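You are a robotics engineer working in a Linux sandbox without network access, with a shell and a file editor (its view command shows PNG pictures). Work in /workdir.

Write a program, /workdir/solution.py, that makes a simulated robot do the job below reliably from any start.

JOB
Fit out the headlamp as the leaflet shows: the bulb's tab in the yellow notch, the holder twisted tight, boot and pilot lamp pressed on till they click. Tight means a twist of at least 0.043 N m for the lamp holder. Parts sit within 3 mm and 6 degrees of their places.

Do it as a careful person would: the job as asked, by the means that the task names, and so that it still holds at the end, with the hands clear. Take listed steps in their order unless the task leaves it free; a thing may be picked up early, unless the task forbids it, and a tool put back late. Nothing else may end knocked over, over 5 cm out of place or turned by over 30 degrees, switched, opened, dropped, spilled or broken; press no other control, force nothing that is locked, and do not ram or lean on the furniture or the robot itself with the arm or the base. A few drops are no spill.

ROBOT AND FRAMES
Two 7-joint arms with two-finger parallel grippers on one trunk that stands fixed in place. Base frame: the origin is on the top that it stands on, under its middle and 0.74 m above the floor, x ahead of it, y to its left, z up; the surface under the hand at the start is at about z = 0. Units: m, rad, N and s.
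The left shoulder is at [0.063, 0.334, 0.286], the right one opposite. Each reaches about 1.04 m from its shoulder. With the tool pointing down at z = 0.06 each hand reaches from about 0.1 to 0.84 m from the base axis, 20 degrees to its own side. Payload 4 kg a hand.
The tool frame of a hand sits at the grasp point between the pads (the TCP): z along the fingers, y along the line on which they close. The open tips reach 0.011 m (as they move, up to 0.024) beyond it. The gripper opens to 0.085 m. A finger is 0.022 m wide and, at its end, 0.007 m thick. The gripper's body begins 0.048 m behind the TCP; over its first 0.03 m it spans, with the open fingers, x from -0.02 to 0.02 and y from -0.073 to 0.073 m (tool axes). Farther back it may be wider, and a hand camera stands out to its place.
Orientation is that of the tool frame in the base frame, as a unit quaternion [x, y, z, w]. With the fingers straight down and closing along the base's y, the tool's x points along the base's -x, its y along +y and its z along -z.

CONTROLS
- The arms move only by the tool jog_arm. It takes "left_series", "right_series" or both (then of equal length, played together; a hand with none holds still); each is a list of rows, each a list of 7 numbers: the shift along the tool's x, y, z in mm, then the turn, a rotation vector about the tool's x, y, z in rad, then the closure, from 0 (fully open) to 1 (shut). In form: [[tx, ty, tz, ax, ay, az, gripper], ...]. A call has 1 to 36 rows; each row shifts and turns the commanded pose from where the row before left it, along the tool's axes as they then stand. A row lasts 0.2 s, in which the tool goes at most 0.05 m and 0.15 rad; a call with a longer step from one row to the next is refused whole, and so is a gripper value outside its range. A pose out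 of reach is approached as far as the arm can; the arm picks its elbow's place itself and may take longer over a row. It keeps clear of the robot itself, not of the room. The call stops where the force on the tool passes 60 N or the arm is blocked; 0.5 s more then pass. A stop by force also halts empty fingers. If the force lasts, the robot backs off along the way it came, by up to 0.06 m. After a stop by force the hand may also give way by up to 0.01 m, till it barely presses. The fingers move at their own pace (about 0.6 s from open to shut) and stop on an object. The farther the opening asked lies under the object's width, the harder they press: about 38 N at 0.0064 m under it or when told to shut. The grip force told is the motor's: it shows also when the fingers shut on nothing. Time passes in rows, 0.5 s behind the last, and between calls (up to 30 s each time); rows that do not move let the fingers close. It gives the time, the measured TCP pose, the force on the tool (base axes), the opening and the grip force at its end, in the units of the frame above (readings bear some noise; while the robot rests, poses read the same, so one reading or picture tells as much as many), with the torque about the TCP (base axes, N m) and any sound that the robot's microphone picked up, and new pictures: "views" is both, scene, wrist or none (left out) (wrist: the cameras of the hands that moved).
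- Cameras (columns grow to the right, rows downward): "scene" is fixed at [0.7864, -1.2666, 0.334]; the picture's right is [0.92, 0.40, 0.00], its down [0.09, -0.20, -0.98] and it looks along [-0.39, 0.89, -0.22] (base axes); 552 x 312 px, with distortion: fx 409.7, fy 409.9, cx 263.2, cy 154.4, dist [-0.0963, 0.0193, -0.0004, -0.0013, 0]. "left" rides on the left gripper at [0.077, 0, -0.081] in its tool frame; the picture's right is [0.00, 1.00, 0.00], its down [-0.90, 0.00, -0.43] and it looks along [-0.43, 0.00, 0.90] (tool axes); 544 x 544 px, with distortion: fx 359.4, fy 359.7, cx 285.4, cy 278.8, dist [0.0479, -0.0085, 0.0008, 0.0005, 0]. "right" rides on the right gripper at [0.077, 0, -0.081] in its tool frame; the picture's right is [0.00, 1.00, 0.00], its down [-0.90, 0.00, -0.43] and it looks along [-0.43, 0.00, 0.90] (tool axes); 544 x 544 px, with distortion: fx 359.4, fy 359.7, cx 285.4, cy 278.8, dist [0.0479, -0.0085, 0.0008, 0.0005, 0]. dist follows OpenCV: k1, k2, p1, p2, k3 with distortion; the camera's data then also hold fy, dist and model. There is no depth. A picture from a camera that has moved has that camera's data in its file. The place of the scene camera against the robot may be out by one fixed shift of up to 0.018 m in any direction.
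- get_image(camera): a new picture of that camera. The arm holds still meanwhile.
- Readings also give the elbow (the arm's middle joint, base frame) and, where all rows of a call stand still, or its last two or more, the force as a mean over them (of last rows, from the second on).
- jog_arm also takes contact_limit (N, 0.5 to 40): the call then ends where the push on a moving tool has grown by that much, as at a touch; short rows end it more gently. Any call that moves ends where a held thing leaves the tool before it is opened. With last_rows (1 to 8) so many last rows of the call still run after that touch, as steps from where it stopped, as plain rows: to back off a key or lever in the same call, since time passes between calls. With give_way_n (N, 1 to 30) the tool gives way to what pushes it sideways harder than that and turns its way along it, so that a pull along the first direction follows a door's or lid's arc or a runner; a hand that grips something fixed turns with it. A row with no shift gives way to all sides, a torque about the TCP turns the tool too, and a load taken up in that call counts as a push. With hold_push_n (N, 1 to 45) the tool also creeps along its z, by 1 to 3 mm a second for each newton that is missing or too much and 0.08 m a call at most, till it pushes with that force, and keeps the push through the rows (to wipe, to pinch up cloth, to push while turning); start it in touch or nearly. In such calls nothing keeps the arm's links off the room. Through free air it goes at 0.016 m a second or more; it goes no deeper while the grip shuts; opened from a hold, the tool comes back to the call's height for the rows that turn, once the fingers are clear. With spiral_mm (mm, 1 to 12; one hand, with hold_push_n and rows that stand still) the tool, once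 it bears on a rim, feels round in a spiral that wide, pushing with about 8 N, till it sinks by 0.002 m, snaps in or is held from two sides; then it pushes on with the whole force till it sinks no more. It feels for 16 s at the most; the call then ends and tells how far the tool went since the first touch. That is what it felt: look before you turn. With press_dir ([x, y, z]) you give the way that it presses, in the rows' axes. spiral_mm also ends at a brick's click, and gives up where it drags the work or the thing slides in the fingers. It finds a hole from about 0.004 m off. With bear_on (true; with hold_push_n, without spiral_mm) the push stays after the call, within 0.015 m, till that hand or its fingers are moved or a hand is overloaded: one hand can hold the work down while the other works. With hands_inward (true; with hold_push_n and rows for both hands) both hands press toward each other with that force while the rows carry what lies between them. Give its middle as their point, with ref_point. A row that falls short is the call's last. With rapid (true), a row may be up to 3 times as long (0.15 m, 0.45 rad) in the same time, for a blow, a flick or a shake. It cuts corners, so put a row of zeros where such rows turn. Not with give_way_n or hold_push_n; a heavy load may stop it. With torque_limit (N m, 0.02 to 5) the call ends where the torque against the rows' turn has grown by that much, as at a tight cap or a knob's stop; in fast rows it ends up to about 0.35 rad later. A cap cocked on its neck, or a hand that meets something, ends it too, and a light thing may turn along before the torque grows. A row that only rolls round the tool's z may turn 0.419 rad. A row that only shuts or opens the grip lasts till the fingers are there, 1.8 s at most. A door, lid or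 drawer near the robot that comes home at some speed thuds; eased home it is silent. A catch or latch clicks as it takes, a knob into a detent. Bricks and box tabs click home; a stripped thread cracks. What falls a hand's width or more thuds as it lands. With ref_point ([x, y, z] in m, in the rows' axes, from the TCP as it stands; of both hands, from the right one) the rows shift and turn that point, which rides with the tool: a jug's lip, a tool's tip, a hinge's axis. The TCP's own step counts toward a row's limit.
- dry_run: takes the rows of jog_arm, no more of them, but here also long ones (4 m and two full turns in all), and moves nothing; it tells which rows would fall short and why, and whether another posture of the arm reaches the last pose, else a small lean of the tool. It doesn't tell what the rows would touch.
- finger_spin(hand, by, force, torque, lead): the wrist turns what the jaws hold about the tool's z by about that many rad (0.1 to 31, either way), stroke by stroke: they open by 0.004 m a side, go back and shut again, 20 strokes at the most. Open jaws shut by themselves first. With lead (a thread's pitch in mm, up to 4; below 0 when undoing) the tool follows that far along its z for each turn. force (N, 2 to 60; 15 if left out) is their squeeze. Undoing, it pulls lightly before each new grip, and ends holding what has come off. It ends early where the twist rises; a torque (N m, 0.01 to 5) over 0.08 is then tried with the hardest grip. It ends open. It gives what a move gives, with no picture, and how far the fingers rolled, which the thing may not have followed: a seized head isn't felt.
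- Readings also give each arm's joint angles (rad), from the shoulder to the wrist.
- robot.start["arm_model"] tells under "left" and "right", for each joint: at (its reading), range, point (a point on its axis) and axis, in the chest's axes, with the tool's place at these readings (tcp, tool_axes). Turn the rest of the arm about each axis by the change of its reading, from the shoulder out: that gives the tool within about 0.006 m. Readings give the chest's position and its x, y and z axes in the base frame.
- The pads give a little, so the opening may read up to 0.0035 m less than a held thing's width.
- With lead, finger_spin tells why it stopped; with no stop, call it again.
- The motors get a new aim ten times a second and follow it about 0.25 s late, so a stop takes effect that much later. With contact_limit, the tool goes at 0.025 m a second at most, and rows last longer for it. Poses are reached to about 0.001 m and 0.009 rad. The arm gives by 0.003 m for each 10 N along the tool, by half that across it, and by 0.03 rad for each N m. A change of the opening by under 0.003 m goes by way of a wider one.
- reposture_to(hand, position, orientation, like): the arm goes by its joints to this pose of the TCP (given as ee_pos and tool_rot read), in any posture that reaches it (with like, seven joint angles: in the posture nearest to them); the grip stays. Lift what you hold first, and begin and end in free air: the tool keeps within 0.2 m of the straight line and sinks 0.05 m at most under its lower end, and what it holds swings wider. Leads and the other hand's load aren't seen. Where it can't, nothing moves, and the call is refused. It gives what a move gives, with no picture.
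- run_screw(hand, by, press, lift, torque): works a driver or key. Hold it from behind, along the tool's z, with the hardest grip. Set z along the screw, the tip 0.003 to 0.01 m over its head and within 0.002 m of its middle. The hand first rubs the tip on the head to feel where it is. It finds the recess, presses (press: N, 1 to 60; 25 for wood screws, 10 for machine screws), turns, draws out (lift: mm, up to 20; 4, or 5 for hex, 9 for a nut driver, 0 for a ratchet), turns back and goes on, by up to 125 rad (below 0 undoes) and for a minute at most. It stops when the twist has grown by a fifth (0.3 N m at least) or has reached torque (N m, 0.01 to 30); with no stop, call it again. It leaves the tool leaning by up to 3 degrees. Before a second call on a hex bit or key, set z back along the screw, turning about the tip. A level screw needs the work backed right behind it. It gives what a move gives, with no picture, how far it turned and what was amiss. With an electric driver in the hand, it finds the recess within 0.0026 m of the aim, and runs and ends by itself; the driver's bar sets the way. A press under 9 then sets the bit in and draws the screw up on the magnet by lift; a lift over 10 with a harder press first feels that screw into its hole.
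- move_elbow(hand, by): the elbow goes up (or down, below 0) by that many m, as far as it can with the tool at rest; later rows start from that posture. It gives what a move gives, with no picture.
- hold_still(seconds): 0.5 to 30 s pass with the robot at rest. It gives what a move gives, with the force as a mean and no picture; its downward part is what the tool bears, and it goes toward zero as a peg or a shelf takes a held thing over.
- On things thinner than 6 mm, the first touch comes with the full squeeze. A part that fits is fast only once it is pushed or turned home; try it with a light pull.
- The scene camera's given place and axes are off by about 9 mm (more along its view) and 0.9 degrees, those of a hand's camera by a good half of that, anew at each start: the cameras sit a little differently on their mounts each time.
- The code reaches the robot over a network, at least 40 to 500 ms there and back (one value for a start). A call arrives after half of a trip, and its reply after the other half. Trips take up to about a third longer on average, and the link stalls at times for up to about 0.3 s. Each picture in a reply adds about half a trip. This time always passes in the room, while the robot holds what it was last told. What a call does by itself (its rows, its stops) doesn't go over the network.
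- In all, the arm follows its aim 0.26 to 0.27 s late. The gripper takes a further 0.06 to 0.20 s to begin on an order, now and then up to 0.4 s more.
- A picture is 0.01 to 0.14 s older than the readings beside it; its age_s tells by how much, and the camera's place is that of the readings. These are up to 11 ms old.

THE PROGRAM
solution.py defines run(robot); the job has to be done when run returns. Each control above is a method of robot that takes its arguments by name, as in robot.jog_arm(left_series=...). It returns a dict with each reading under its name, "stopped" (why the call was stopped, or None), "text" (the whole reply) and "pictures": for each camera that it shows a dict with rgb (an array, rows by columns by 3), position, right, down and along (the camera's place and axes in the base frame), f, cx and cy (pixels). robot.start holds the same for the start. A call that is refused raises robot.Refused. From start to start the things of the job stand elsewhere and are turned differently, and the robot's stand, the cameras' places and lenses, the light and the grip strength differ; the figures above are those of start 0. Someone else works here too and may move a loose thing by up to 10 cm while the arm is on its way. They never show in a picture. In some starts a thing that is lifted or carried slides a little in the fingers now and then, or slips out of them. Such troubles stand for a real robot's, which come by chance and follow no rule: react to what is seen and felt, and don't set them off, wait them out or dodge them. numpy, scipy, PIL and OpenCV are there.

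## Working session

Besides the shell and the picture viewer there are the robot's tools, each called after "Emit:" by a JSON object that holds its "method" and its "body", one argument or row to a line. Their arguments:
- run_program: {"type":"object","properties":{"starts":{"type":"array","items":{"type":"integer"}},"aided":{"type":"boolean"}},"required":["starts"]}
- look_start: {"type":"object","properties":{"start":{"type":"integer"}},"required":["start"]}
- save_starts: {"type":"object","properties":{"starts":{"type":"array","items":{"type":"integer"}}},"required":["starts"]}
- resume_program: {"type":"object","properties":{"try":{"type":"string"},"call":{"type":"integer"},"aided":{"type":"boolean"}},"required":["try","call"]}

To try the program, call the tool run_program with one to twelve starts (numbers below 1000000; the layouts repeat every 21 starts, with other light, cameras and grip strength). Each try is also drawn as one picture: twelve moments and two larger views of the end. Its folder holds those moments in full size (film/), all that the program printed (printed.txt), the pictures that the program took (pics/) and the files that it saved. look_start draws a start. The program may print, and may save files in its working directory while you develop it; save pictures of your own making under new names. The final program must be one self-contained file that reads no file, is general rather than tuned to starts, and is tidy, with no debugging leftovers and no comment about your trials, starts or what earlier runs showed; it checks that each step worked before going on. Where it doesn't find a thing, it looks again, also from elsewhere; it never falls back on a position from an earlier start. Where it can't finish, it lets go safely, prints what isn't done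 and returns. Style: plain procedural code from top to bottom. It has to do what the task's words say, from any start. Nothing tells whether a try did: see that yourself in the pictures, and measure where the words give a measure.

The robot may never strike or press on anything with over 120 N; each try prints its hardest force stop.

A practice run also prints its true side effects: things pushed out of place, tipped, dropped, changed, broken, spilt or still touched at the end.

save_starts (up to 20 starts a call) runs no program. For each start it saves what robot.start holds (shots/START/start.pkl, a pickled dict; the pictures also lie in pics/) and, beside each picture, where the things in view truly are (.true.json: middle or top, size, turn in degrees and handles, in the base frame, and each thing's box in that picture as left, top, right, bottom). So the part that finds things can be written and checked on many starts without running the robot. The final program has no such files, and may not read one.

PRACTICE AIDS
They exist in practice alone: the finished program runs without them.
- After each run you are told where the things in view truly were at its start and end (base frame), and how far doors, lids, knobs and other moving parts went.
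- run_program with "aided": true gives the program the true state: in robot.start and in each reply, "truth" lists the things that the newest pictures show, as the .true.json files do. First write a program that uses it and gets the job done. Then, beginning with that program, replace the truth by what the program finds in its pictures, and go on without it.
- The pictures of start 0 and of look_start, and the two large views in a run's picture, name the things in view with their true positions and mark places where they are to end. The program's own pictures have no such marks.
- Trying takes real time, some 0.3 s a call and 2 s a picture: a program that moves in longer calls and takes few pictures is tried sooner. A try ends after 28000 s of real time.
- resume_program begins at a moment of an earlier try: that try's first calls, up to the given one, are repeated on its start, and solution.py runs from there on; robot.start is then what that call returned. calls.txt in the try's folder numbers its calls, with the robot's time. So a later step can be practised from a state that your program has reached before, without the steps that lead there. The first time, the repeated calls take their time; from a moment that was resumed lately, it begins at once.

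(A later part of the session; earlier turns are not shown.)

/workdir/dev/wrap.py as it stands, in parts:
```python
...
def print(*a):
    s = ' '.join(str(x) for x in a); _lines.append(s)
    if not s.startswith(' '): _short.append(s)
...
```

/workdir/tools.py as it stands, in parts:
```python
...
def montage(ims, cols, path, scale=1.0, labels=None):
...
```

Emit:
{"method": "run_program", "body": {
  "starts": [210,211,212,213,214,215,216,217,218,219,220,221]
}}

```text
start 210: the program ran to its end; ended at 468 s after 233 calls; force stops 0; side effects: none; picture: runs/017_start210/film.png
truly, at the start (base frame, m): headlamp middle [0.479, -0.502, 0.036], turned -48.0 degrees; headlamp bulb middle [0.354, -0.269, 0.026], turned 102.0 degrees; lamp holder middle [0.626, -0.691, 0.02], turned -9.0 degrees; dust boot middle [0.682, -0.61, 0.015], turned -43.0 degrees; pilot lamp middle [0.324, -0.538, 0.019], turned -86.0 degrees; lamp block middle [0.311, -0.382, 0.02], turned -45.0 degrees; leaflet middle [0.604, -0.235, 0.133], turned -47.0 degrees; grey work t-shirt middle [0.081, -0.172, 0.044]
truly, at the end (base frame, m): headlamp middle [0.479, -0.502, 0.036], turned -48.0 degrees; headlamp bulb middle [0.478, -0.5, 0.061], turned -160.0 degrees; lamp holder middle [0.626, -0.691, 0.02], turned -9.0 degrees; dust boot middle [0.682, -0.61, 0.015], turned -43.0 degrees; pilot lamp middle [0.324, -0.538, 0.019], turned -86.0 degrees; lamp block middle [0.31, -0.38, 0.02], turned -45.0 degrees; leaflet middle [0.604, -0.235, 0.133], turned -47.0 degrees; grey work t-shirt middle [0.081, -0.172, 0.044]
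Not done: bulb, lamp holder, dust boot, pilot lamp.

start 211: the program ran to its end; ended at 233 s after 153 calls; force stops 0; side effects: none; picture: runs/017_start211/film.png
truly, at the start (base frame, m): headlamp middle [0.474, -0.499, 0.036], turned -42.0 degrees; headlamp bulb middle [0.377, -0.619, 0.026], turned -112.0 degrees; lamp holder middle [0.49, -0.736, 0.02], turned 9.0 degrees; dust boot middle [0.401, -0.332, 0.015], turned -4.0 degrees; pilot lamp middle [0.334, -0.542, 0.019], turned 3.0 degrees; leaflet middle [0.65, -0.301, 0.133], turned -42.0 degrees
truly, at the end (base frame, m): headlamp middle [0.474, -0.499, 0.036], turned -42.0 degrees; lamp holder middle [0.474, -0.499, 0.079], turned -42.0 degrees; dust boot middle [0.474, -0.499, 0.07], turned -24.0 degrees; pilot lamp middle [0.511, -0.533, 0.064], turned 25.0 degrees; lamp block middle [0.311, -0.382, 0.02], turned -45.0 degrees; leaflet middle [0.65, -0.301, 0.133], turned -42.0 degrees
The bulb is fitted.
The lamp holder is fitted.
The dust boot is fitted.
The pilot lamp is fitted.

start 212: the program ran to its end; ended at 357 s after 182 calls; force stops 0; side effects: none; picture: runs/017_start212/film.png
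truly, at the start (base frame, m): headlamp middle [0.568, 0.4, 0.036], turned 48.0 degrees; headlamp bulb middle [0.394, 0.296, 0.026], turned -90.0 degrees; lamp holder middle [0.693, 0.463, 0.02], turned 16.0 degrees; dust boot middle [0.683, 0.645, 0.015], turned 101.0 degrees; pilot lamp middle [0.302, 0.269, 0.019], turned 175.0 degrees; leaflet middle [0.351, 0.547, 0.133], turned 45.0 degrees; lamp block middle [0.452, 0.241, 0.02], turned 45.0 degrees
truly, at the end (base frame, m): headlamp middle [0.568, 0.4, 0.036], turned 48.0 degrees; lamp holder middle [0.568, 0.4, 0.079], turned 54.0 degrees; dust boot middle [0.568, 0.4, 0.07], turned 81.0 degrees; pilot lamp middle [0.602, 0.437, 0.064], turned -154.0 degrees; lamp block middle [0.443, 0.235, 0.02], turned 50.0 degrees; leaflet middle [0.351, 0.547, 0.133], turned 45.0 degrees
The bulb is fitted.
The lamp holder is fitted.
The dust boot is fitted.
The pilot lamp is fitted.

start 213: the program ran to its end; ended at 553 s after 298 calls; force stops 0; side effects: none; picture: runs/017_start213/film.png
truly, at the start (base frame, m): headlamp middle [0.471, -0.496, 0.036], turned -47.0 degrees; headlamp bulb middle [0.238, -0.35, 0.013], turned 122.0 degrees; lamp holder middle [0.474, -0.723, 0.02], turned -5.0 degrees; dust boot middle [0.695, -0.539, 0.015], turned -86.0 degrees; pilot lamp middle [0.346, -0.631, 0.019], turned -24.0 degrees; leaflet middle [0.578, -0.246, 0.133], turned -49.0 degrees; lamp block middle [0.295, -0.351, 0.02], turned -66.0 degrees
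truly, at the end (base frame, m): headlamp middle [0.473, -0.496, 0.036], turned -47.0 degrees; lamp holder middle [0.473, -0.496, 0.079], turned -50.0 degrees; dust boot middle [0.473, -0.496, 0.07], turned -96.0 degrees; pilot lamp middle [0.507, -0.533, 0.064], turned 6.0 degrees; leaflet middle [0.578, -0.246, 0.133], turned -49.0 degrees; lamp block middle [0.295, -0.351, 0.02], turned -66.0 degrees
The bulb is fitted.
The lamp holder is fitted.
The dust boot is fitted.
The pilot lamp is fitted.

start 214: the program ran to its end; ended at 312 s after 188 calls; force stops 0; side effects: none; picture: runs/017_start214/film.png
truly, at the start (base frame, m): headlamp middle [0.474, -0.502, 0.036], turned -45.0 degrees; headlamp bulb middle [0.398, -0.384, 0.026], turned -173.0 degrees; lamp holder middle [0.505, -0.71, 0.02], turned -147.0 degrees; dust boot middle [0.727, -0.603, 0.015], turned 146.0 degrees; pilot lamp middle [0.365, -0.281, 0.019], turned 118.0 degrees; lamp block middle [0.311, -0.382, 0.02], turned -45.0 degrees; leaflet middle [0.619, -0.258, 0.133], turned -26.0 degrees
truly, at the end (base frame, m): headlamp middle [0.473, -0.499, 0.036], turned -46.0 degrees; lamp holder middle [0.473, -0.499, 0.079], turned -44.0 degrees; dust boot middle [0.473, -0.499, 0.07], turned 100.0 degrees; pilot lamp middle [0.508, -0.535, 0.064], turned 99.0 degrees; lamp block middle [0.311, -0.382, 0.02], turned -45.0 degrees; leaflet middle [0.619, -0.258, 0.133], turned -26.0 degrees
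The bulb is fitted.
The lamp holder is fitted.
The dust boot is fitted.
The pilot lamp is fitted.

start 215: the program ran to its end; ended at 342 s after 196 calls; force stops 0; side effects: none; picture: runs/017_start215/film.png
truly, at the start (base frame, m): headlamp middle [0.479, -0.503, 0.036], turned -44.0 degrees; headlamp bulb middle [0.38, -0.627, 0.026], turned 50.0 degrees; lamp holder middle [0.539, -0.666, 0.02], turned -162.0 degrees; dust boot middle [0.451, -0.707, 0.015], turned -151.0 degrees; pilot lamp middle [0.295, -0.276, 0.019], turned -12.0 degrees; lamp block middle [0.311, -0.382, 0.02], turned -45.0 degrees; leaflet middle [0.574, -0.277, 0.133], turned -45.0 degrees
truly, at the end (base frame, m): headlamp middle [0.478, -0.502, 0.036], turned -44.0 degrees; lamp holder middle [0.478, -0.502, 0.079], turned -45.0 degrees; dust boot middle [0.478, -0.502, 0.07], turned -125.0 degrees; pilot lamp middle [0.514, -0.537, 0.064], turned -46.0 degrees; leaflet middle [0.574, -0.277, 0.133], turned -45.0 degrees; lamp block middle [0.311, -0.382, 0.02], turned -45.0 degrees
The bulb is fitted.
The lamp holder is fitted.
The dust boot is fitted.
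The pilot lamp is fitted.

start 216: the program ran to its end; ended at 215 s after 144 calls; force stops 0; side effects: none; picture: runs/017_start216/film.png
truly, at the start (base frame, m): headlamp middle [0.473, -0.51, 0.036], turned -46.0 degrees; headlamp bulb middle [0.417, -0.335, 0.026], turned 105.0 degrees; lamp holder middle [0.568, -0.629, 0.02], turned 177.0 degrees; dust boot middle [0.367, -0.617, 0.015], turned -148.0 degrees; pilot lamp middle [0.447, -0.688, 0.019], turned -18.0 degrees; lamp block middle [0.311, -0.382, 0.02], turned -45.0 degrees; leaflet middle [0.586, -0.229, 0.133], turned -31.0 degrees
truly, at the end (base frame, m): headlamp middle [0.474, -0.51, 0.036], turned -46.0 degrees; headlamp bulb middle [0.473, -0.51, 0.059], turned -43.0 degrees; lamp holder middle [0.474, -0.51, 0.079], turned -48.0 degrees; dust boot middle [0.474, -0.51, 0.07], turned -128.0 degrees; pilot lamp middle [0.509, -0.546, 0.064], turned -9.0 degrees; lamp block middle [0.311, -0.382, 0.02], turned -45.0 degrees; leaflet middle [0.586, -0.229, 0.133], turned -31.0 degrees
The bulb is fitted.
The lamp holder is fitted.
The dust boot is fitted.
The pilot lamp is fitted.

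start 217: the program ran to its end; ended at 218 s after 134 calls; force stops 0; side effects: none; picture: runs/017_start217/film.png
truly, at the start (base frame, m): headlamp middle [0.474, -0.502, 0.036], turned -45.0 degrees; headlamp bulb middle [0.2, -0.454, 0.026], turned -135.0 degrees; lamp holder middle [0.652, -0.558, 0.02], turned 72.0 degrees; dust boot middle [0.715, -0.609, 0.015], turned -58.0 degrees; pilot lamp middle [0.332, -0.314, 0.019], turned -148.0 degrees; lamp block middle [0.311, -0.382, 0.02], turned -45.0 degrees; leaflet middle [0.667, -0.297, 0.133], turned -46.0 degrees
truly, at the end (base frame, m): headlamp middle [0.473, -0.503, 0.036], turned -45.0 degrees; lamp holder middle [0.473, -0.503, 0.079], turned -46.0 degrees; dust boot middle [0.473, -0.503, 0.07], turned -106.0 degrees; pilot lamp middle [0.508, -0.538, 0.064], turned -168.0 degrees; lamp block middle [0.311, -0.382, 0.02], turned -45.0 degrees; leaflet middle [0.667, -0.297, 0.133], turned -46.0 degrees
The bulb is fitted.
The lamp holder is fitted.
The dust boot is fitted.
The pilot lamp is fitted.

start 218: the program ran to its end; ended at 526 s after 277 calls; force stops 0; side effects: none; picture: runs/017_start218/film.png
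truly, at the start (base frame, m): headlamp middle [0.476, -0.504, 0.036], turned -42.0 degrees; headlamp bulb middle [0.252, -0.354, 0.033], turned 61.0 degrees; lamp holder middle [0.315, -0.509, 0.02], turned -130.0 degrees; dust boot middle [0.566, -0.683, 0.015], turned -11.0 degrees; pilot lamp middle [0.377, -0.282, 0.019], turned 39.0 degrees; lamp block middle [0.24, -0.414, 0.02], turned -73.0 degrees; leaflet middle [0.665, -0.304, 0.133], turned -61.0 degrees
truly, at the end (base frame, m): headlamp middle [0.476, -0.505, 0.036], turned -42.0 degrees; lamp holder middle [0.476, -0.505, 0.079], turned -40.0 degrees; dust boot middle [0.476, -0.505, 0.07], turned -1.0 degrees; pilot lamp middle [0.513, -0.538, 0.064], turned 9.0 degrees; leaflet middle [0.665, -0.304, 0.133], turned -61.0 degrees; lamp block middle [0.24, -0.414, 0.02], turned -73.0 degrees
The bulb is fitted.
The lamp holder is fitted.
The dust boot is fitted.
The pilot lamp is fitted.

start 219: the program ran to its end; ended at 258 s after 144 calls; force stops 0; side effects: none; picture: runs/017_start219/film.png
truly, at the start (base frame, m): headlamp middle [0.471, -0.501, 0.036], turned -45.0 degrees; headlamp bulb middle [0.369, -0.309, 0.026], turned 15.0 degrees; lamp holder middle [0.429, -0.691, 0.02], turned -26.0 degrees; dust boot middle [0.544, -0.672, 0.015], turned 127.0 degrees; pilot lamp middle [0.319, -0.538, 0.019], turned -67.0 degrees; lamp block middle [0.311, -0.382, 0.02], turned -45.0 degrees; leaflet middle [0.693, -0.386, 0.133], turned -57.0 degrees
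truly, at the end (base frame, m): headlamp middle [0.471, -0.501, 0.036], turned -45.0 degrees; headlamp bulb middle [0.47, -0.502, 0.059], turned -46.0 degrees; lamp holder middle [0.471, -0.501, 0.079], turned -44.0 degrees; dust boot middle [0.471, -0.501, 0.07], turned 147.0 degrees; pilot lamp middle [0.506, -0.537, 0.064], turned -47.0 degrees; lamp block middle [0.311, -0.382, 0.02], turned -45.0 degrees; leaflet middle [0.693, -0.386, 0.133], turned -57.0 degrees
The bulb is fitted.
The lamp holder is fitted.
The dust boot is fitted.
The pilot lamp is fitted.

start 220: the program ran to its end; ended at 291 s after 154 calls; force stops 0; side effects: none; picture: runs/017_start220/film.png
truly, at the start (base frame, m): headlamp middle [0.462, -0.501, 0.036], turned -46.0 degrees; headlamp bulb middle [0.374, -0.216, 0.026], turned -43.0 degrees; lamp holder middle [0.288, -0.515, 0.02], turned -123.0 degrees; dust boot middle [0.361, -0.623, 0.015], turned 98.0 degrees; pilot lamp middle [0.567, -0.696, 0.019], turned 149.0 degrees; lamp block middle [0.311, -0.382, 0.02], turned -45.0 degrees; leaflet middle [0.656, -0.323, 0.133], turned -66.0 degrees
truly, at the end (base frame, m): headlamp middle [0.463, -0.501, 0.036], turned -46.0 degrees; headlamp bulb middle [0.462, -0.503, 0.059], turned -43.0 degrees; lamp holder middle [0.463, -0.501, 0.079], turned -50.0 degrees; dust boot middle [0.463, -0.501, 0.07], turned 118.0 degrees; pilot lamp middle [0.497, -0.537, 0.064], turned 162.0 degrees; lamp block middle [0.311, -0.382, 0.02], turned -45.0 degrees; leaflet middle [0.656, -0.323, 0.133], turned -66.0 degrees
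The bulb is fitted.
The lamp holder is fitted.
The dust boot is fitted.
The pilot lamp is fitted.

start 221: the program ran to its end; ended at 235 s after 133 calls; force stops 0; side effects: none; picture: runs/017_start221/film.png
truly, at the start (base frame, m): headlamp middle [0.474, -0.496, 0.036], turned -50.0 degrees; headlamp bulb middle [0.346, -0.613, 0.026], turned 64.0 degrees; lamp holder middle [0.587, -0.624, 0.02], turned 22.0 degrees; dust boot middle [0.701, -0.602, 0.015], turned 167.0 degrees; leaflet middle [0.581, -0.223, 0.133], turned -49.0 degrees; lamp block middle [0.311, -0.382, 0.02], turned -45.0 degrees
truly, at the end (base frame, m): headlamp middle [0.475, -0.496, 0.036], turned -50.0 degrees; lamp holder middle [0.475, -0.496, 0.079], turned -51.0 degrees; dust boot middle [0.475, -0.496, 0.07], turned 147.0 degrees; pilot lamp middle [0.507, -0.535, 0.064], turned 134.0 degrees; leaflet middle [0.581, -0.223, 0.133], turned -49.0 degrees; lamp block middle [0.311, -0.382, 0.02], turned -45.0 degrees
The bulb is fitted.
The lamp holder is fitted.
The dust boot is fitted.
The pilot lamp is fitted.
```

View /workdir/runs/017_start210/film.png

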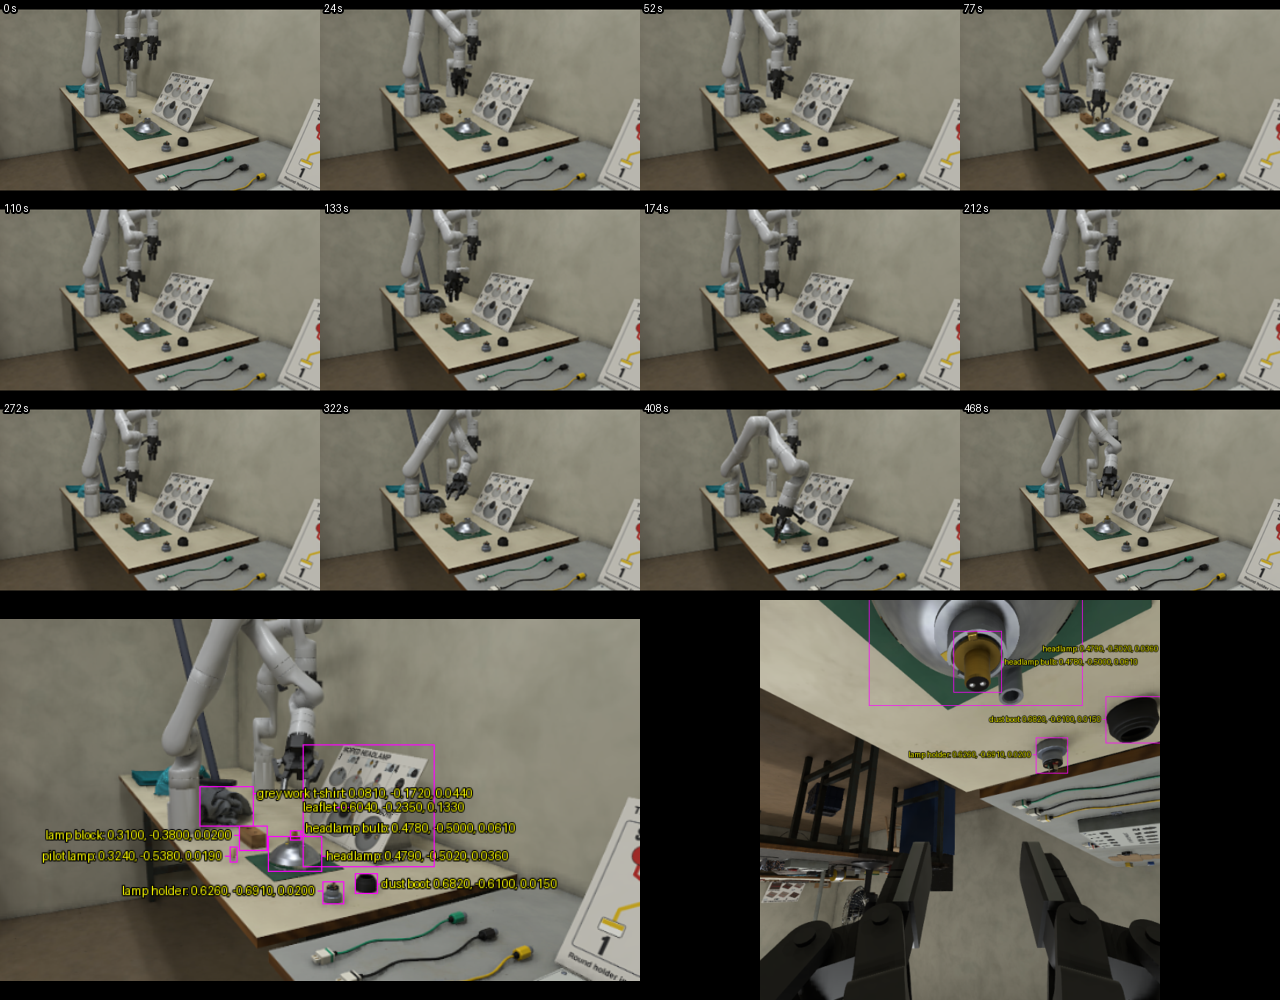

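```bash
cd /workdir; head -c 1500 runs/017_start210/calls.txt; echo; wc runs/017_start210/calls.txt; ls runs/017_start210/pics | wc -l; ls runs/017_start210/pics | head -20; cat runs/017_start210/pics/$(ls runs/017_start210/pics | grep json | sed -n 6p); sed -n 1,60p tools.py
```

```text
1 1.5 s jog_arm
2 1.6 s get_image
3 3.9 s jog_arm
4 4.0 s get_image
5 6.3 s jog_arm
6 6.5 s get_image
7 8.8 s jog_arm
8 8.9 s get_image
9 11.2 s jog_arm
10 11.3 s get_image
11 13.7 s jog_arm
12 13.8 s get_image
13 24.2 s jog_arm
14 24.3 s get_image
15 27.7 s jog_arm
16 27.8 s get_image
17 33.3 s jog_arm
18 34.4 s jog_arm
19 34.5 s get_image
20 35.7 s jog_arm
21 36.8 s jog_arm
22 36.9 s get_image
23 40.2 s jog_arm
24 40.3 s get_image
25 43.0 s jog_arm
26 43.1 s get_image
27 46.5 s jog_arm
28 46.6 s get_image
29 51.6 s jog_arm
30 51.7 s get_image
31 55.9 s jog_arm
32 56.0 s get_image
33 63.4 s jog_arm
34 63.5 s get_image
35 72.0 s jog_arm
36 73.0 s jog_arm
37 73.1 s get_image
38 75.9 s jog_arm
39 76.1 s get_image
40 77.2 s jog_arm
41 78.4 s jog_arm
42 80.4 s jog_arm
43 83.0 s jog_arm
44 83.1 s get_image
45 86.4 s jog_arm
46 86.5 s get_image
47 90.1 s jog_arm
48 90.2 s get_image
49 93.5 s jog_arm
50 93.7 s get_image
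51 98.7 s jog_arm
52 98.8 s get_image
53 102.9 s jog_arm
54 103.0 s get_image
55 110.4 s jog_arm
56 110.5 s get_image
57 114.4 s jog_arm
58 115.6 s jog_arm
59 115.8 s get_image
60 118.6 s jog_arm
61 118.7 s get_image
62 119.8 s jog_arm
63 121.0 s jog_arm
64 123.1 s jog_arm
65 124.3 s jog_arm
66 125.6 s jog_arm
67 125.7 s get_image
68 129.1 s jog_arm
69 129.2 s get_image
70 133.1 s jog_arm
71 133.2 s get_image
72 137.4 s jog_arm
73 137.5 s get_image
74 144.8 s jog_arm
75 145.0 s get_image
76 149.1 s jog_arm
77 150.2 s jog_arm
78 150.4 s get_image
79 153.0 s jog_arm
80
 233  932 4675 runs/017_start210/calls.txt
186
000_left.json
000_left.png
000_right.json
000_right.png
000_scene.json
000_scene.png
002_right.json
002_right.png
004_right.json
004_right.png
007_right.json
007_right.png
009_right.json
009_right.png
011_right.json
011_right.png
014_right.json
014_right.png
017_right.json
017_right.png
{"position": [0.5673, -0.52, 0.3611], "right": [-0.7461, -0.6658, -0.0009], "down": [-0.6011, 0.6732, 0.4307], "along": [-0.2862, 0.3218, -0.9025], "f": 359.4, "cx": 285.4, "cy": 278.8, "fy": 359.7, "dist": [0.0479, -0.0085, 0.0008, 0.0005, 0], "model": "radial", "age_s": 0.084}import numpy as np, cv2, pickle, json, glob
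from PIL import Image
def montage(ims, cols, path, scale=1.0, labels=None):
    h=max(i.shape[0] for i in ims); w=max(i.shape[1] for i in ims)
    rows=(len(ims)+cols-1)//cols
    out=np.zeros((rows*h,cols*w,3),np.uint8)
    for k,i in enumerate(ims):
        if i.ndim==2: i=np.dstack([i]*3)
        i=np.ascontiguousarray(i).copy()
        if labels: cv2.putText(i,str(labels[k]),(4,18),0,0.6,(255,255,0),2)
        r,c=divmod(k,cols); out[r*h:r*h+i.shape[0],c*w:c*w+i.shape[1]]=i
    if scale!=1: out=cv2.resize(out,None,fx=scale,fy=scale,interpolation=cv2.INTER_AREA if scale<1 else cv2.INTER_CUBIC)
    Image.fromarray(out).save(path)
def load(s): return pickle.load(open(f'/workdir/shots/{s}/start.pkl','rb'))
def proj(p,X):
    X=np.atleast_2d(X)-np.array(p['position'])
    R=np.array([p['right'],p['down'],p['along']])
    c=X@R.T; x=c[:,0]/c[:,2]; y=c[:,1]/c[:,2]
    k1,k2,p1,p2,k3=p['dist']; r2=x*x+y*y; g=1+k1*r2+k2*r2*r2+k3*r2**3
    xd=x*g+2*p1*x*y+p2*(r2+2*x*x); yd=y*g+p1*(r2+2*y*y)+2*p2*x*y
    return np.c_[p['f']*xd+p['cx'],p['fy']*yd+p['cy']]
def truth(s,c='scene'): return {x['name']:x for x in json.load(open(f'/workdir/shots/{s}/pics/000_{c}.true.json'))['things']}
def loadlog(s,run='011'):
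    L=pickle.load(open(f'/workdir/runs/{run}_start{s}/log.pkl','rb'))
    for e in L:
        e['pic']['rgb']=cv2.imdecode(e['pic'].pop('png'),cv2.IMREAD_COLOR)
        e['T']={t['name']:t for t in e['truth'] or []}
    return L
```

```bash
cd /workdir; python - <<'E'
from tools import *
import re
fs=sorted(glob.glob('runs/017_start210/pics/*_right.png'))[1:]
ts=[l.split()[1] for l in open('runs/017_start210/calls.txt') if 'get_image' in l]
print(len(fs),len(ts))
ims=[np.array(Image.open(f).convert('RGB')) for f in fs]
for name,a,b in (('a',6,41),('b',41,90)):
    montage([cv2.resize(i,(272,272),interpolation=cv2.INTER_AREA) for i in ims[a:b]],7,f'tmp/{name}.png',labels=[f'{k} t{ts[k]}' for k in range(a,min(b,len(ts)))])
E
```

```text
90 90
```

View /workdir/tmp/a.png

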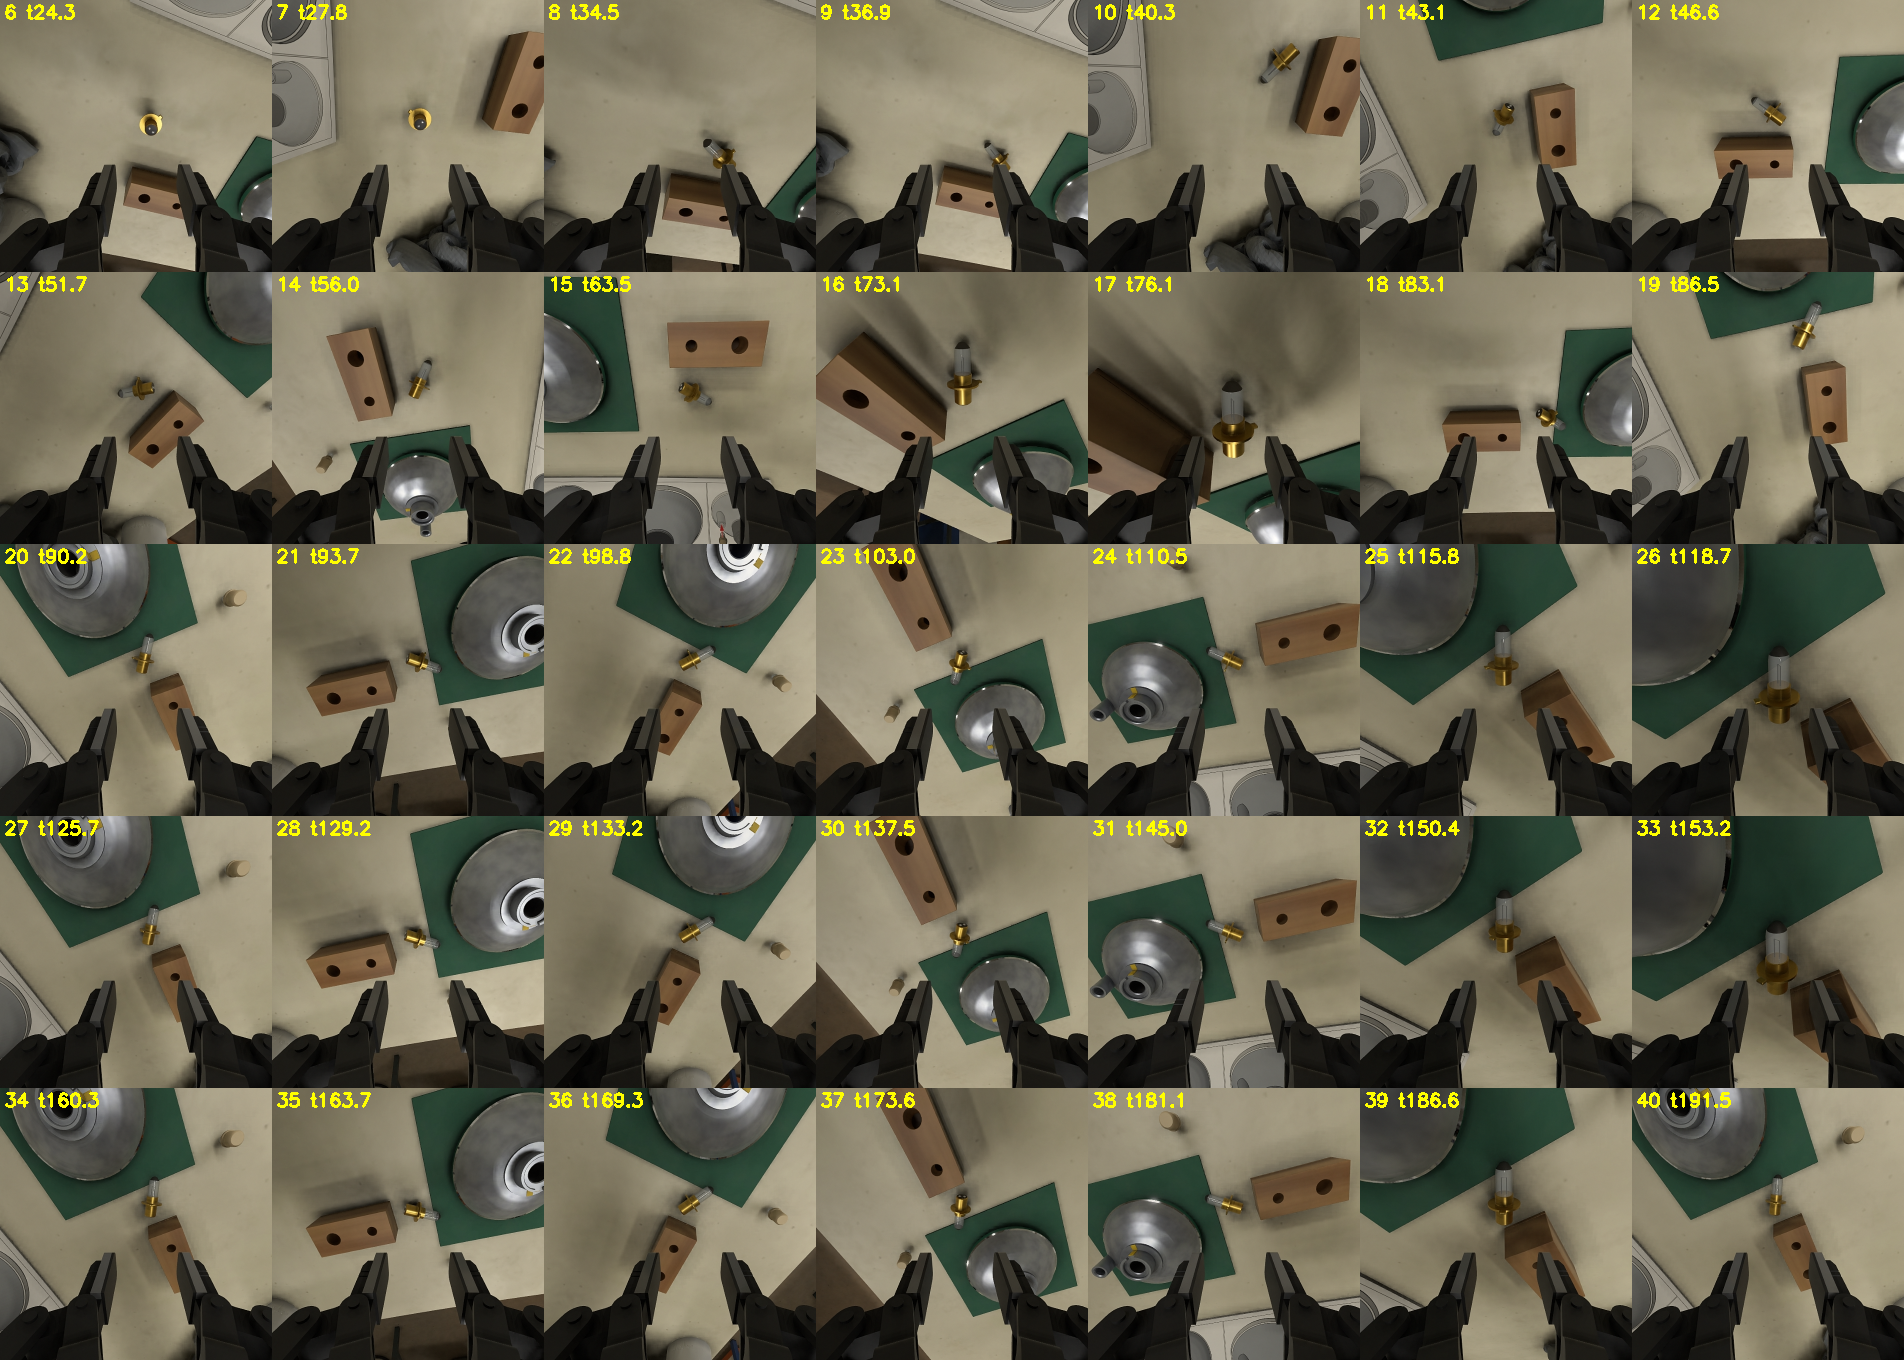

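View /workdir/tmp/b.png

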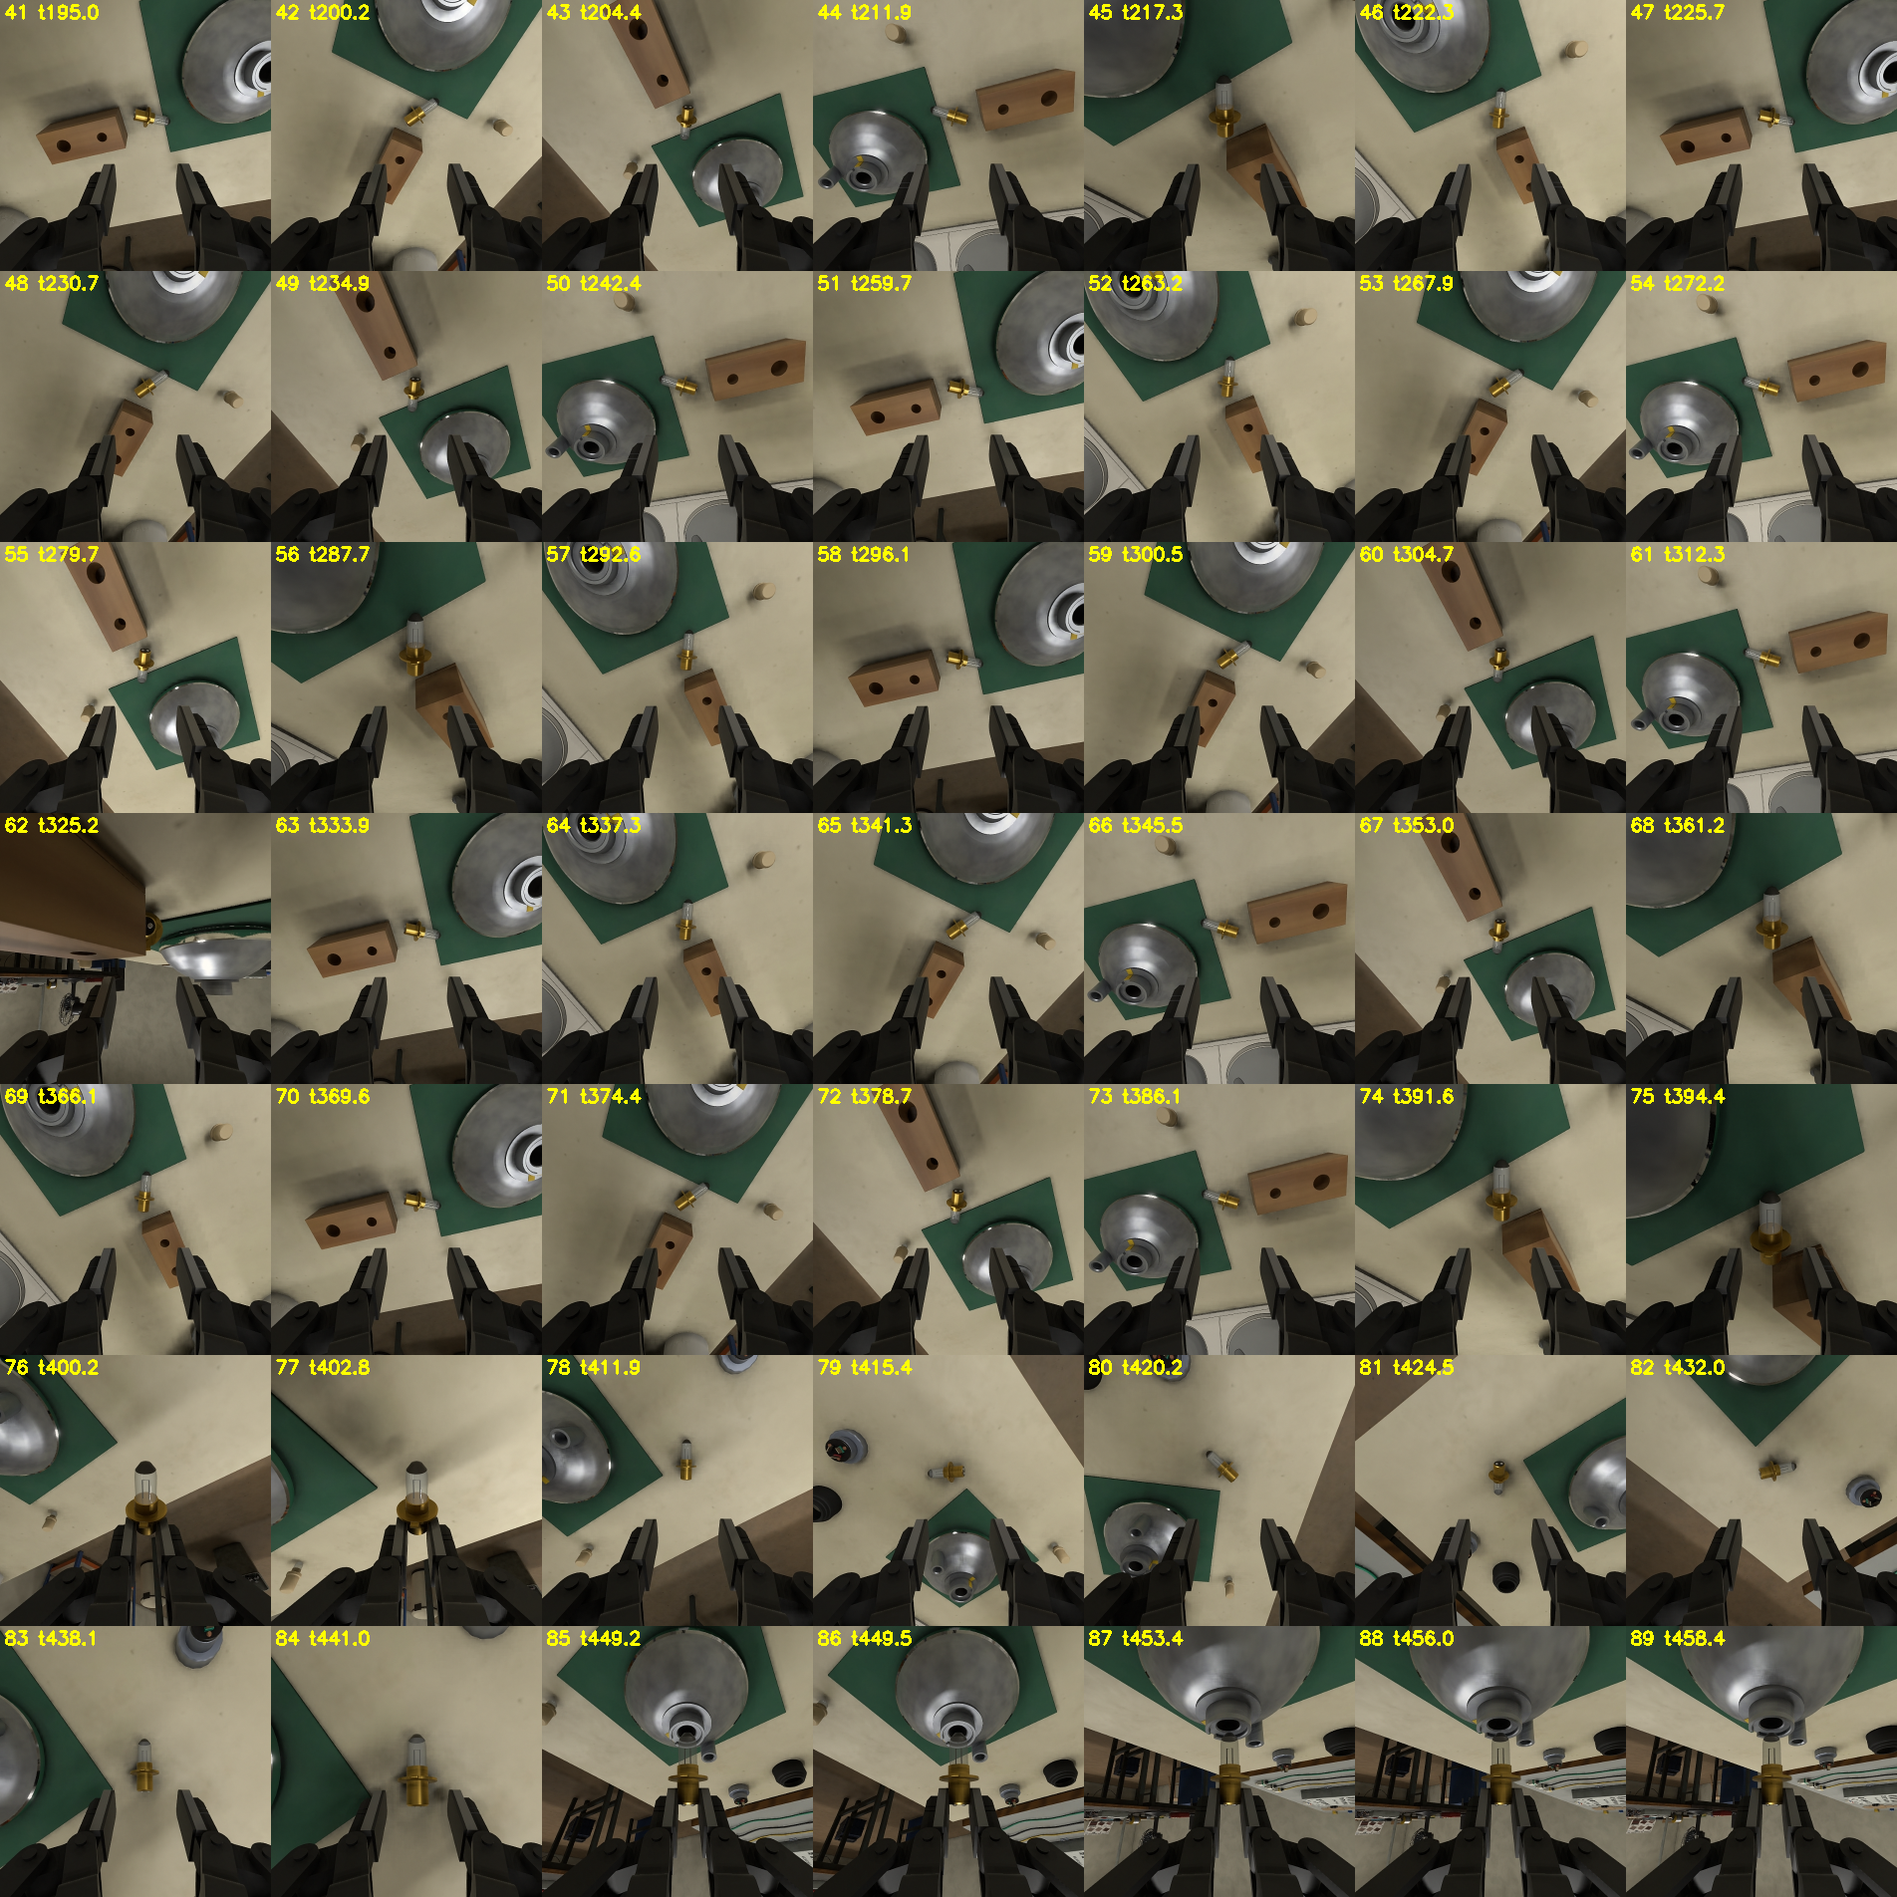

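```bash
cd /workdir; awk '{printf "%s:%s%s ", $1,$2,($4=="get_image"?"P":($4=="jog_arm"?"":$4))}' runs/017_start210/calls.txt | fold -w 220; echo; cat runs/017_start210/printed.txt; ls runs/017_start210/pics | tail -5
```

```text
1:1.5 2:1.6P 3:3.9 4:4.0P 5:6.3 6:6.5P 7:8.8 8:8.9P 9:11.2 10:11.3P 11:13.7 12:13.8P 13:24.2 14:24.3P 15:27.7 16:27.8P 17:33.3 18:34.4 19:34.5P 20:35.7 21:36.8 22:36.9P 23:40.2 24:40.3P 25:43.0 26:43.1P 27:46.5 28:46.6P 
29:51.6 30:51.7P 31:55.9 32:56.0P 33:63.4 34:63.5P 35:72.0 36:73.0 37:73.1P 38:75.9 39:76.1P 40:77.2 41:78.4 42:80.4 43:83.0 44:83.1P 45:86.4 46:86.5P 47:90.1 48:90.2P 49:93.5 50:93.7P 51:98.7 52:98.8P 53:102.9 54:103.0P
 55:110.4 56:110.5P 57:114.4 58:115.6 59:115.8P 60:118.6 61:118.7P 62:119.8 63:121.0 64:123.1 65:124.3 66:125.6 67:125.7P 68:129.1 69:129.2P 70:133.1 71:133.2P 72:137.4 73:137.5P 74:144.8 75:145.0P 76:149.1 77:150.2 78:1
50.4P 79:153.0 80:153.2P 81:155.2 82:157.3 83:158.7 84:160.1 85:160.3P 86:163.6 87:163.7P 88:169.2 89:169.3P 90:173.5 91:173.6P 92:181.0 93:181.1P 94:185.5 95:186.5 96:186.6P 97:188.9 98:190.1 99:191.4 100:191.5P 101:194
.8 102:195.0P 103:200.0 104:200.2P 105:204.3 106:204.4P 107:211.8 108:211.9P 109:216.2 110:217.2 111:217.3P 112:219.7 113:220.9 114:222.2 115:222.3P 116:225.6 117:225.7P 118:230.6 119:230.7P 120:234.8 121:234.9P 122:242.
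3 123:242.4P 124:244.6 125:252.5 126:253.3 127:255.2 128:256.5 129:259.6 130:259.7P 131:263.0 132:263.2P 133:267.8 134:267.9P 135:272.1 136:272.2P 137:279.6 138:279.7P 139:286.5 140:287.6 141:287.7P 142:290.0 143:291.2 1
44:292.5 145:292.6P 146:296.0 147:296.1P 148:300.4 149:300.5P 150:304.6 151:304.7P 152:312.2 153:312.3P 154:321.4 155:323.8 156:325.1 157:325.2P 158:327.0 159:328.2 160:329.6move_elbow 161:333.7 162:333.9P 163:337.2 164:
337.3P 165:341.2 166:341.3P 167:345.4 168:345.5P 169:352.9 170:353.0P 171:360.1 172:361.1 173:361.2P 174:363.5 175:364.7 176:366.0 177:366.1P 178:369.4 179:369.6P 180:374.3 181:374.4P 182:378.6 183:378.7P 184:386.0 185:3
86.1P 186:390.4 187:391.5 188:391.6P 189:394.2 190:394.4P 191:395.9 192:397.1 193:400.1 194:400.2P 195:402.7 196:402.8P 197:405.9 198:408.0 199:409.3 200:410.5 201:411.8 202:411.9P 203:415.2 204:415.4P 205:420.1 206:420.
2P 207:424.4 208:424.5P 209:431.9 210:432.0P 211:436.7 212:438.0 213:438.1P 214:440.9 215:441.0P 216:442.1 217:443.4 218:444.8 219:449.1 220:449.2P 221:449.5P 222:452.3 223:453.3 224:453.4P 225:455.9 226:456.0P 227:458.3
 228:458.4P 229:461.9 230:464.3 231:466.0 232:467.0 233:468.1 
Not done: bulb, lamp holder, dust boot, pilot lamp.
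260_right.png
263_right.json
263_right.png
265_right.json
265_right.png
```

Emit:
{"method": "save_starts", "body": {
  "starts": [210,212,213,214,215,218]
}}

```text
shots/210: start.pkl, pics/000_scene.true.json, pics/000_right.true.json, pics/000_left.true.json
shots/212: start.pkl, pics/000_scene.true.json, pics/000_right.true.json, pics/000_left.true.json
shots/213: start.pkl, pics/000_scene.true.json, pics/000_right.true.json, pics/000_left.true.json
shots/214: start.pkl, pics/000_scene.true.json, pics/000_right.true.json, pics/000_left.true.json
shots/215: start.pkl, pics/000_scene.true.json, pics/000_right.true.json, pics/000_left.true.json
shots/218: start.pkl, pics/000_scene.true.json, pics/000_right.true.json, pics/000_left.true.json
```

```bash
cd /workdir; cat dev/t_plan.py; cat dev/t_lay.py
```

```text
exec(open('/workdir/dev/h.py').read())
def setup(s,run='011'):
    V,m=prep(s,run); lamp.at=m[0]; lamp.yaw_known=False; find_lamp(V[:6],m[0],0.12); lamp.notch=wrap(yellow_notch(V[:6])-lamp.yaw)
    side=np.sign(m[0][1]); arm.shoulder=np.array([0.06,0.33*side,0.286]); table.mat=m[0]; find_leaflet(V[:6]); table.grid=ground_grid(m[0],0.5,0,CELL); table.bare=np.zeros(table.grid.shape[:2],bool)
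    arm.idle=np.array([0.458,-0.04,0.363] if side<0 else [0.5,-0.335,0.244])
    note_ground(V[:6]+[v for v in V if v.name.endswith('look1') or 'look_round' in v.name]); T={}
    for v in V[:6]: T.update(v.T)
    for n,p in NAMES.items(): p.place=np.array(T[n]['centre']); p.blocked=[]
    return V,T
def lean_of(R): return np.degrees(np.arctan2(R[2,0],-R[2,2]))
def show(part,pose,tag=''):
    t0=time.time(); part.place=middle_of(part,pose); g=choose_grasp(part,pose); mid=middle_of(part,pose)
    if g is None: print('  ',part.name,tag,None); return
    print('  %-5s %s cost %.1f lean %3.0f -> %3.0f %s stretch %.1f w%.0f t %.1f'%(part.name[:5],tag,g.cost,lean_of(g.tool),lean_of(g.new_tool),'lamp' if g.spot is None else '%s tilt %.0f'%(np.round(g.spot[:2]*1000),np.degrees(np.arccos(np.clip((g.new_tool@g.held.axis)[2],-1,1)))),g.held.stretch*1000,g.held.width*1000,time.time()-t0))
    return g
exec(open('/workdir/dev/t_plan.py').read())
V,T=setup(28,'013')
for part in PARTS:
    for tilt,d in [(180,0)]+[(t,d) for t in part.tilts for d in (0,140)]:
        f,a=resting(part,0.47,-0.68,np.radians(tilt),np.radians(d)); show(part,Bag(foot=f,axis=a,turn=None),'%3d/%3d'%(tilt,d))
    part.place=None
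```

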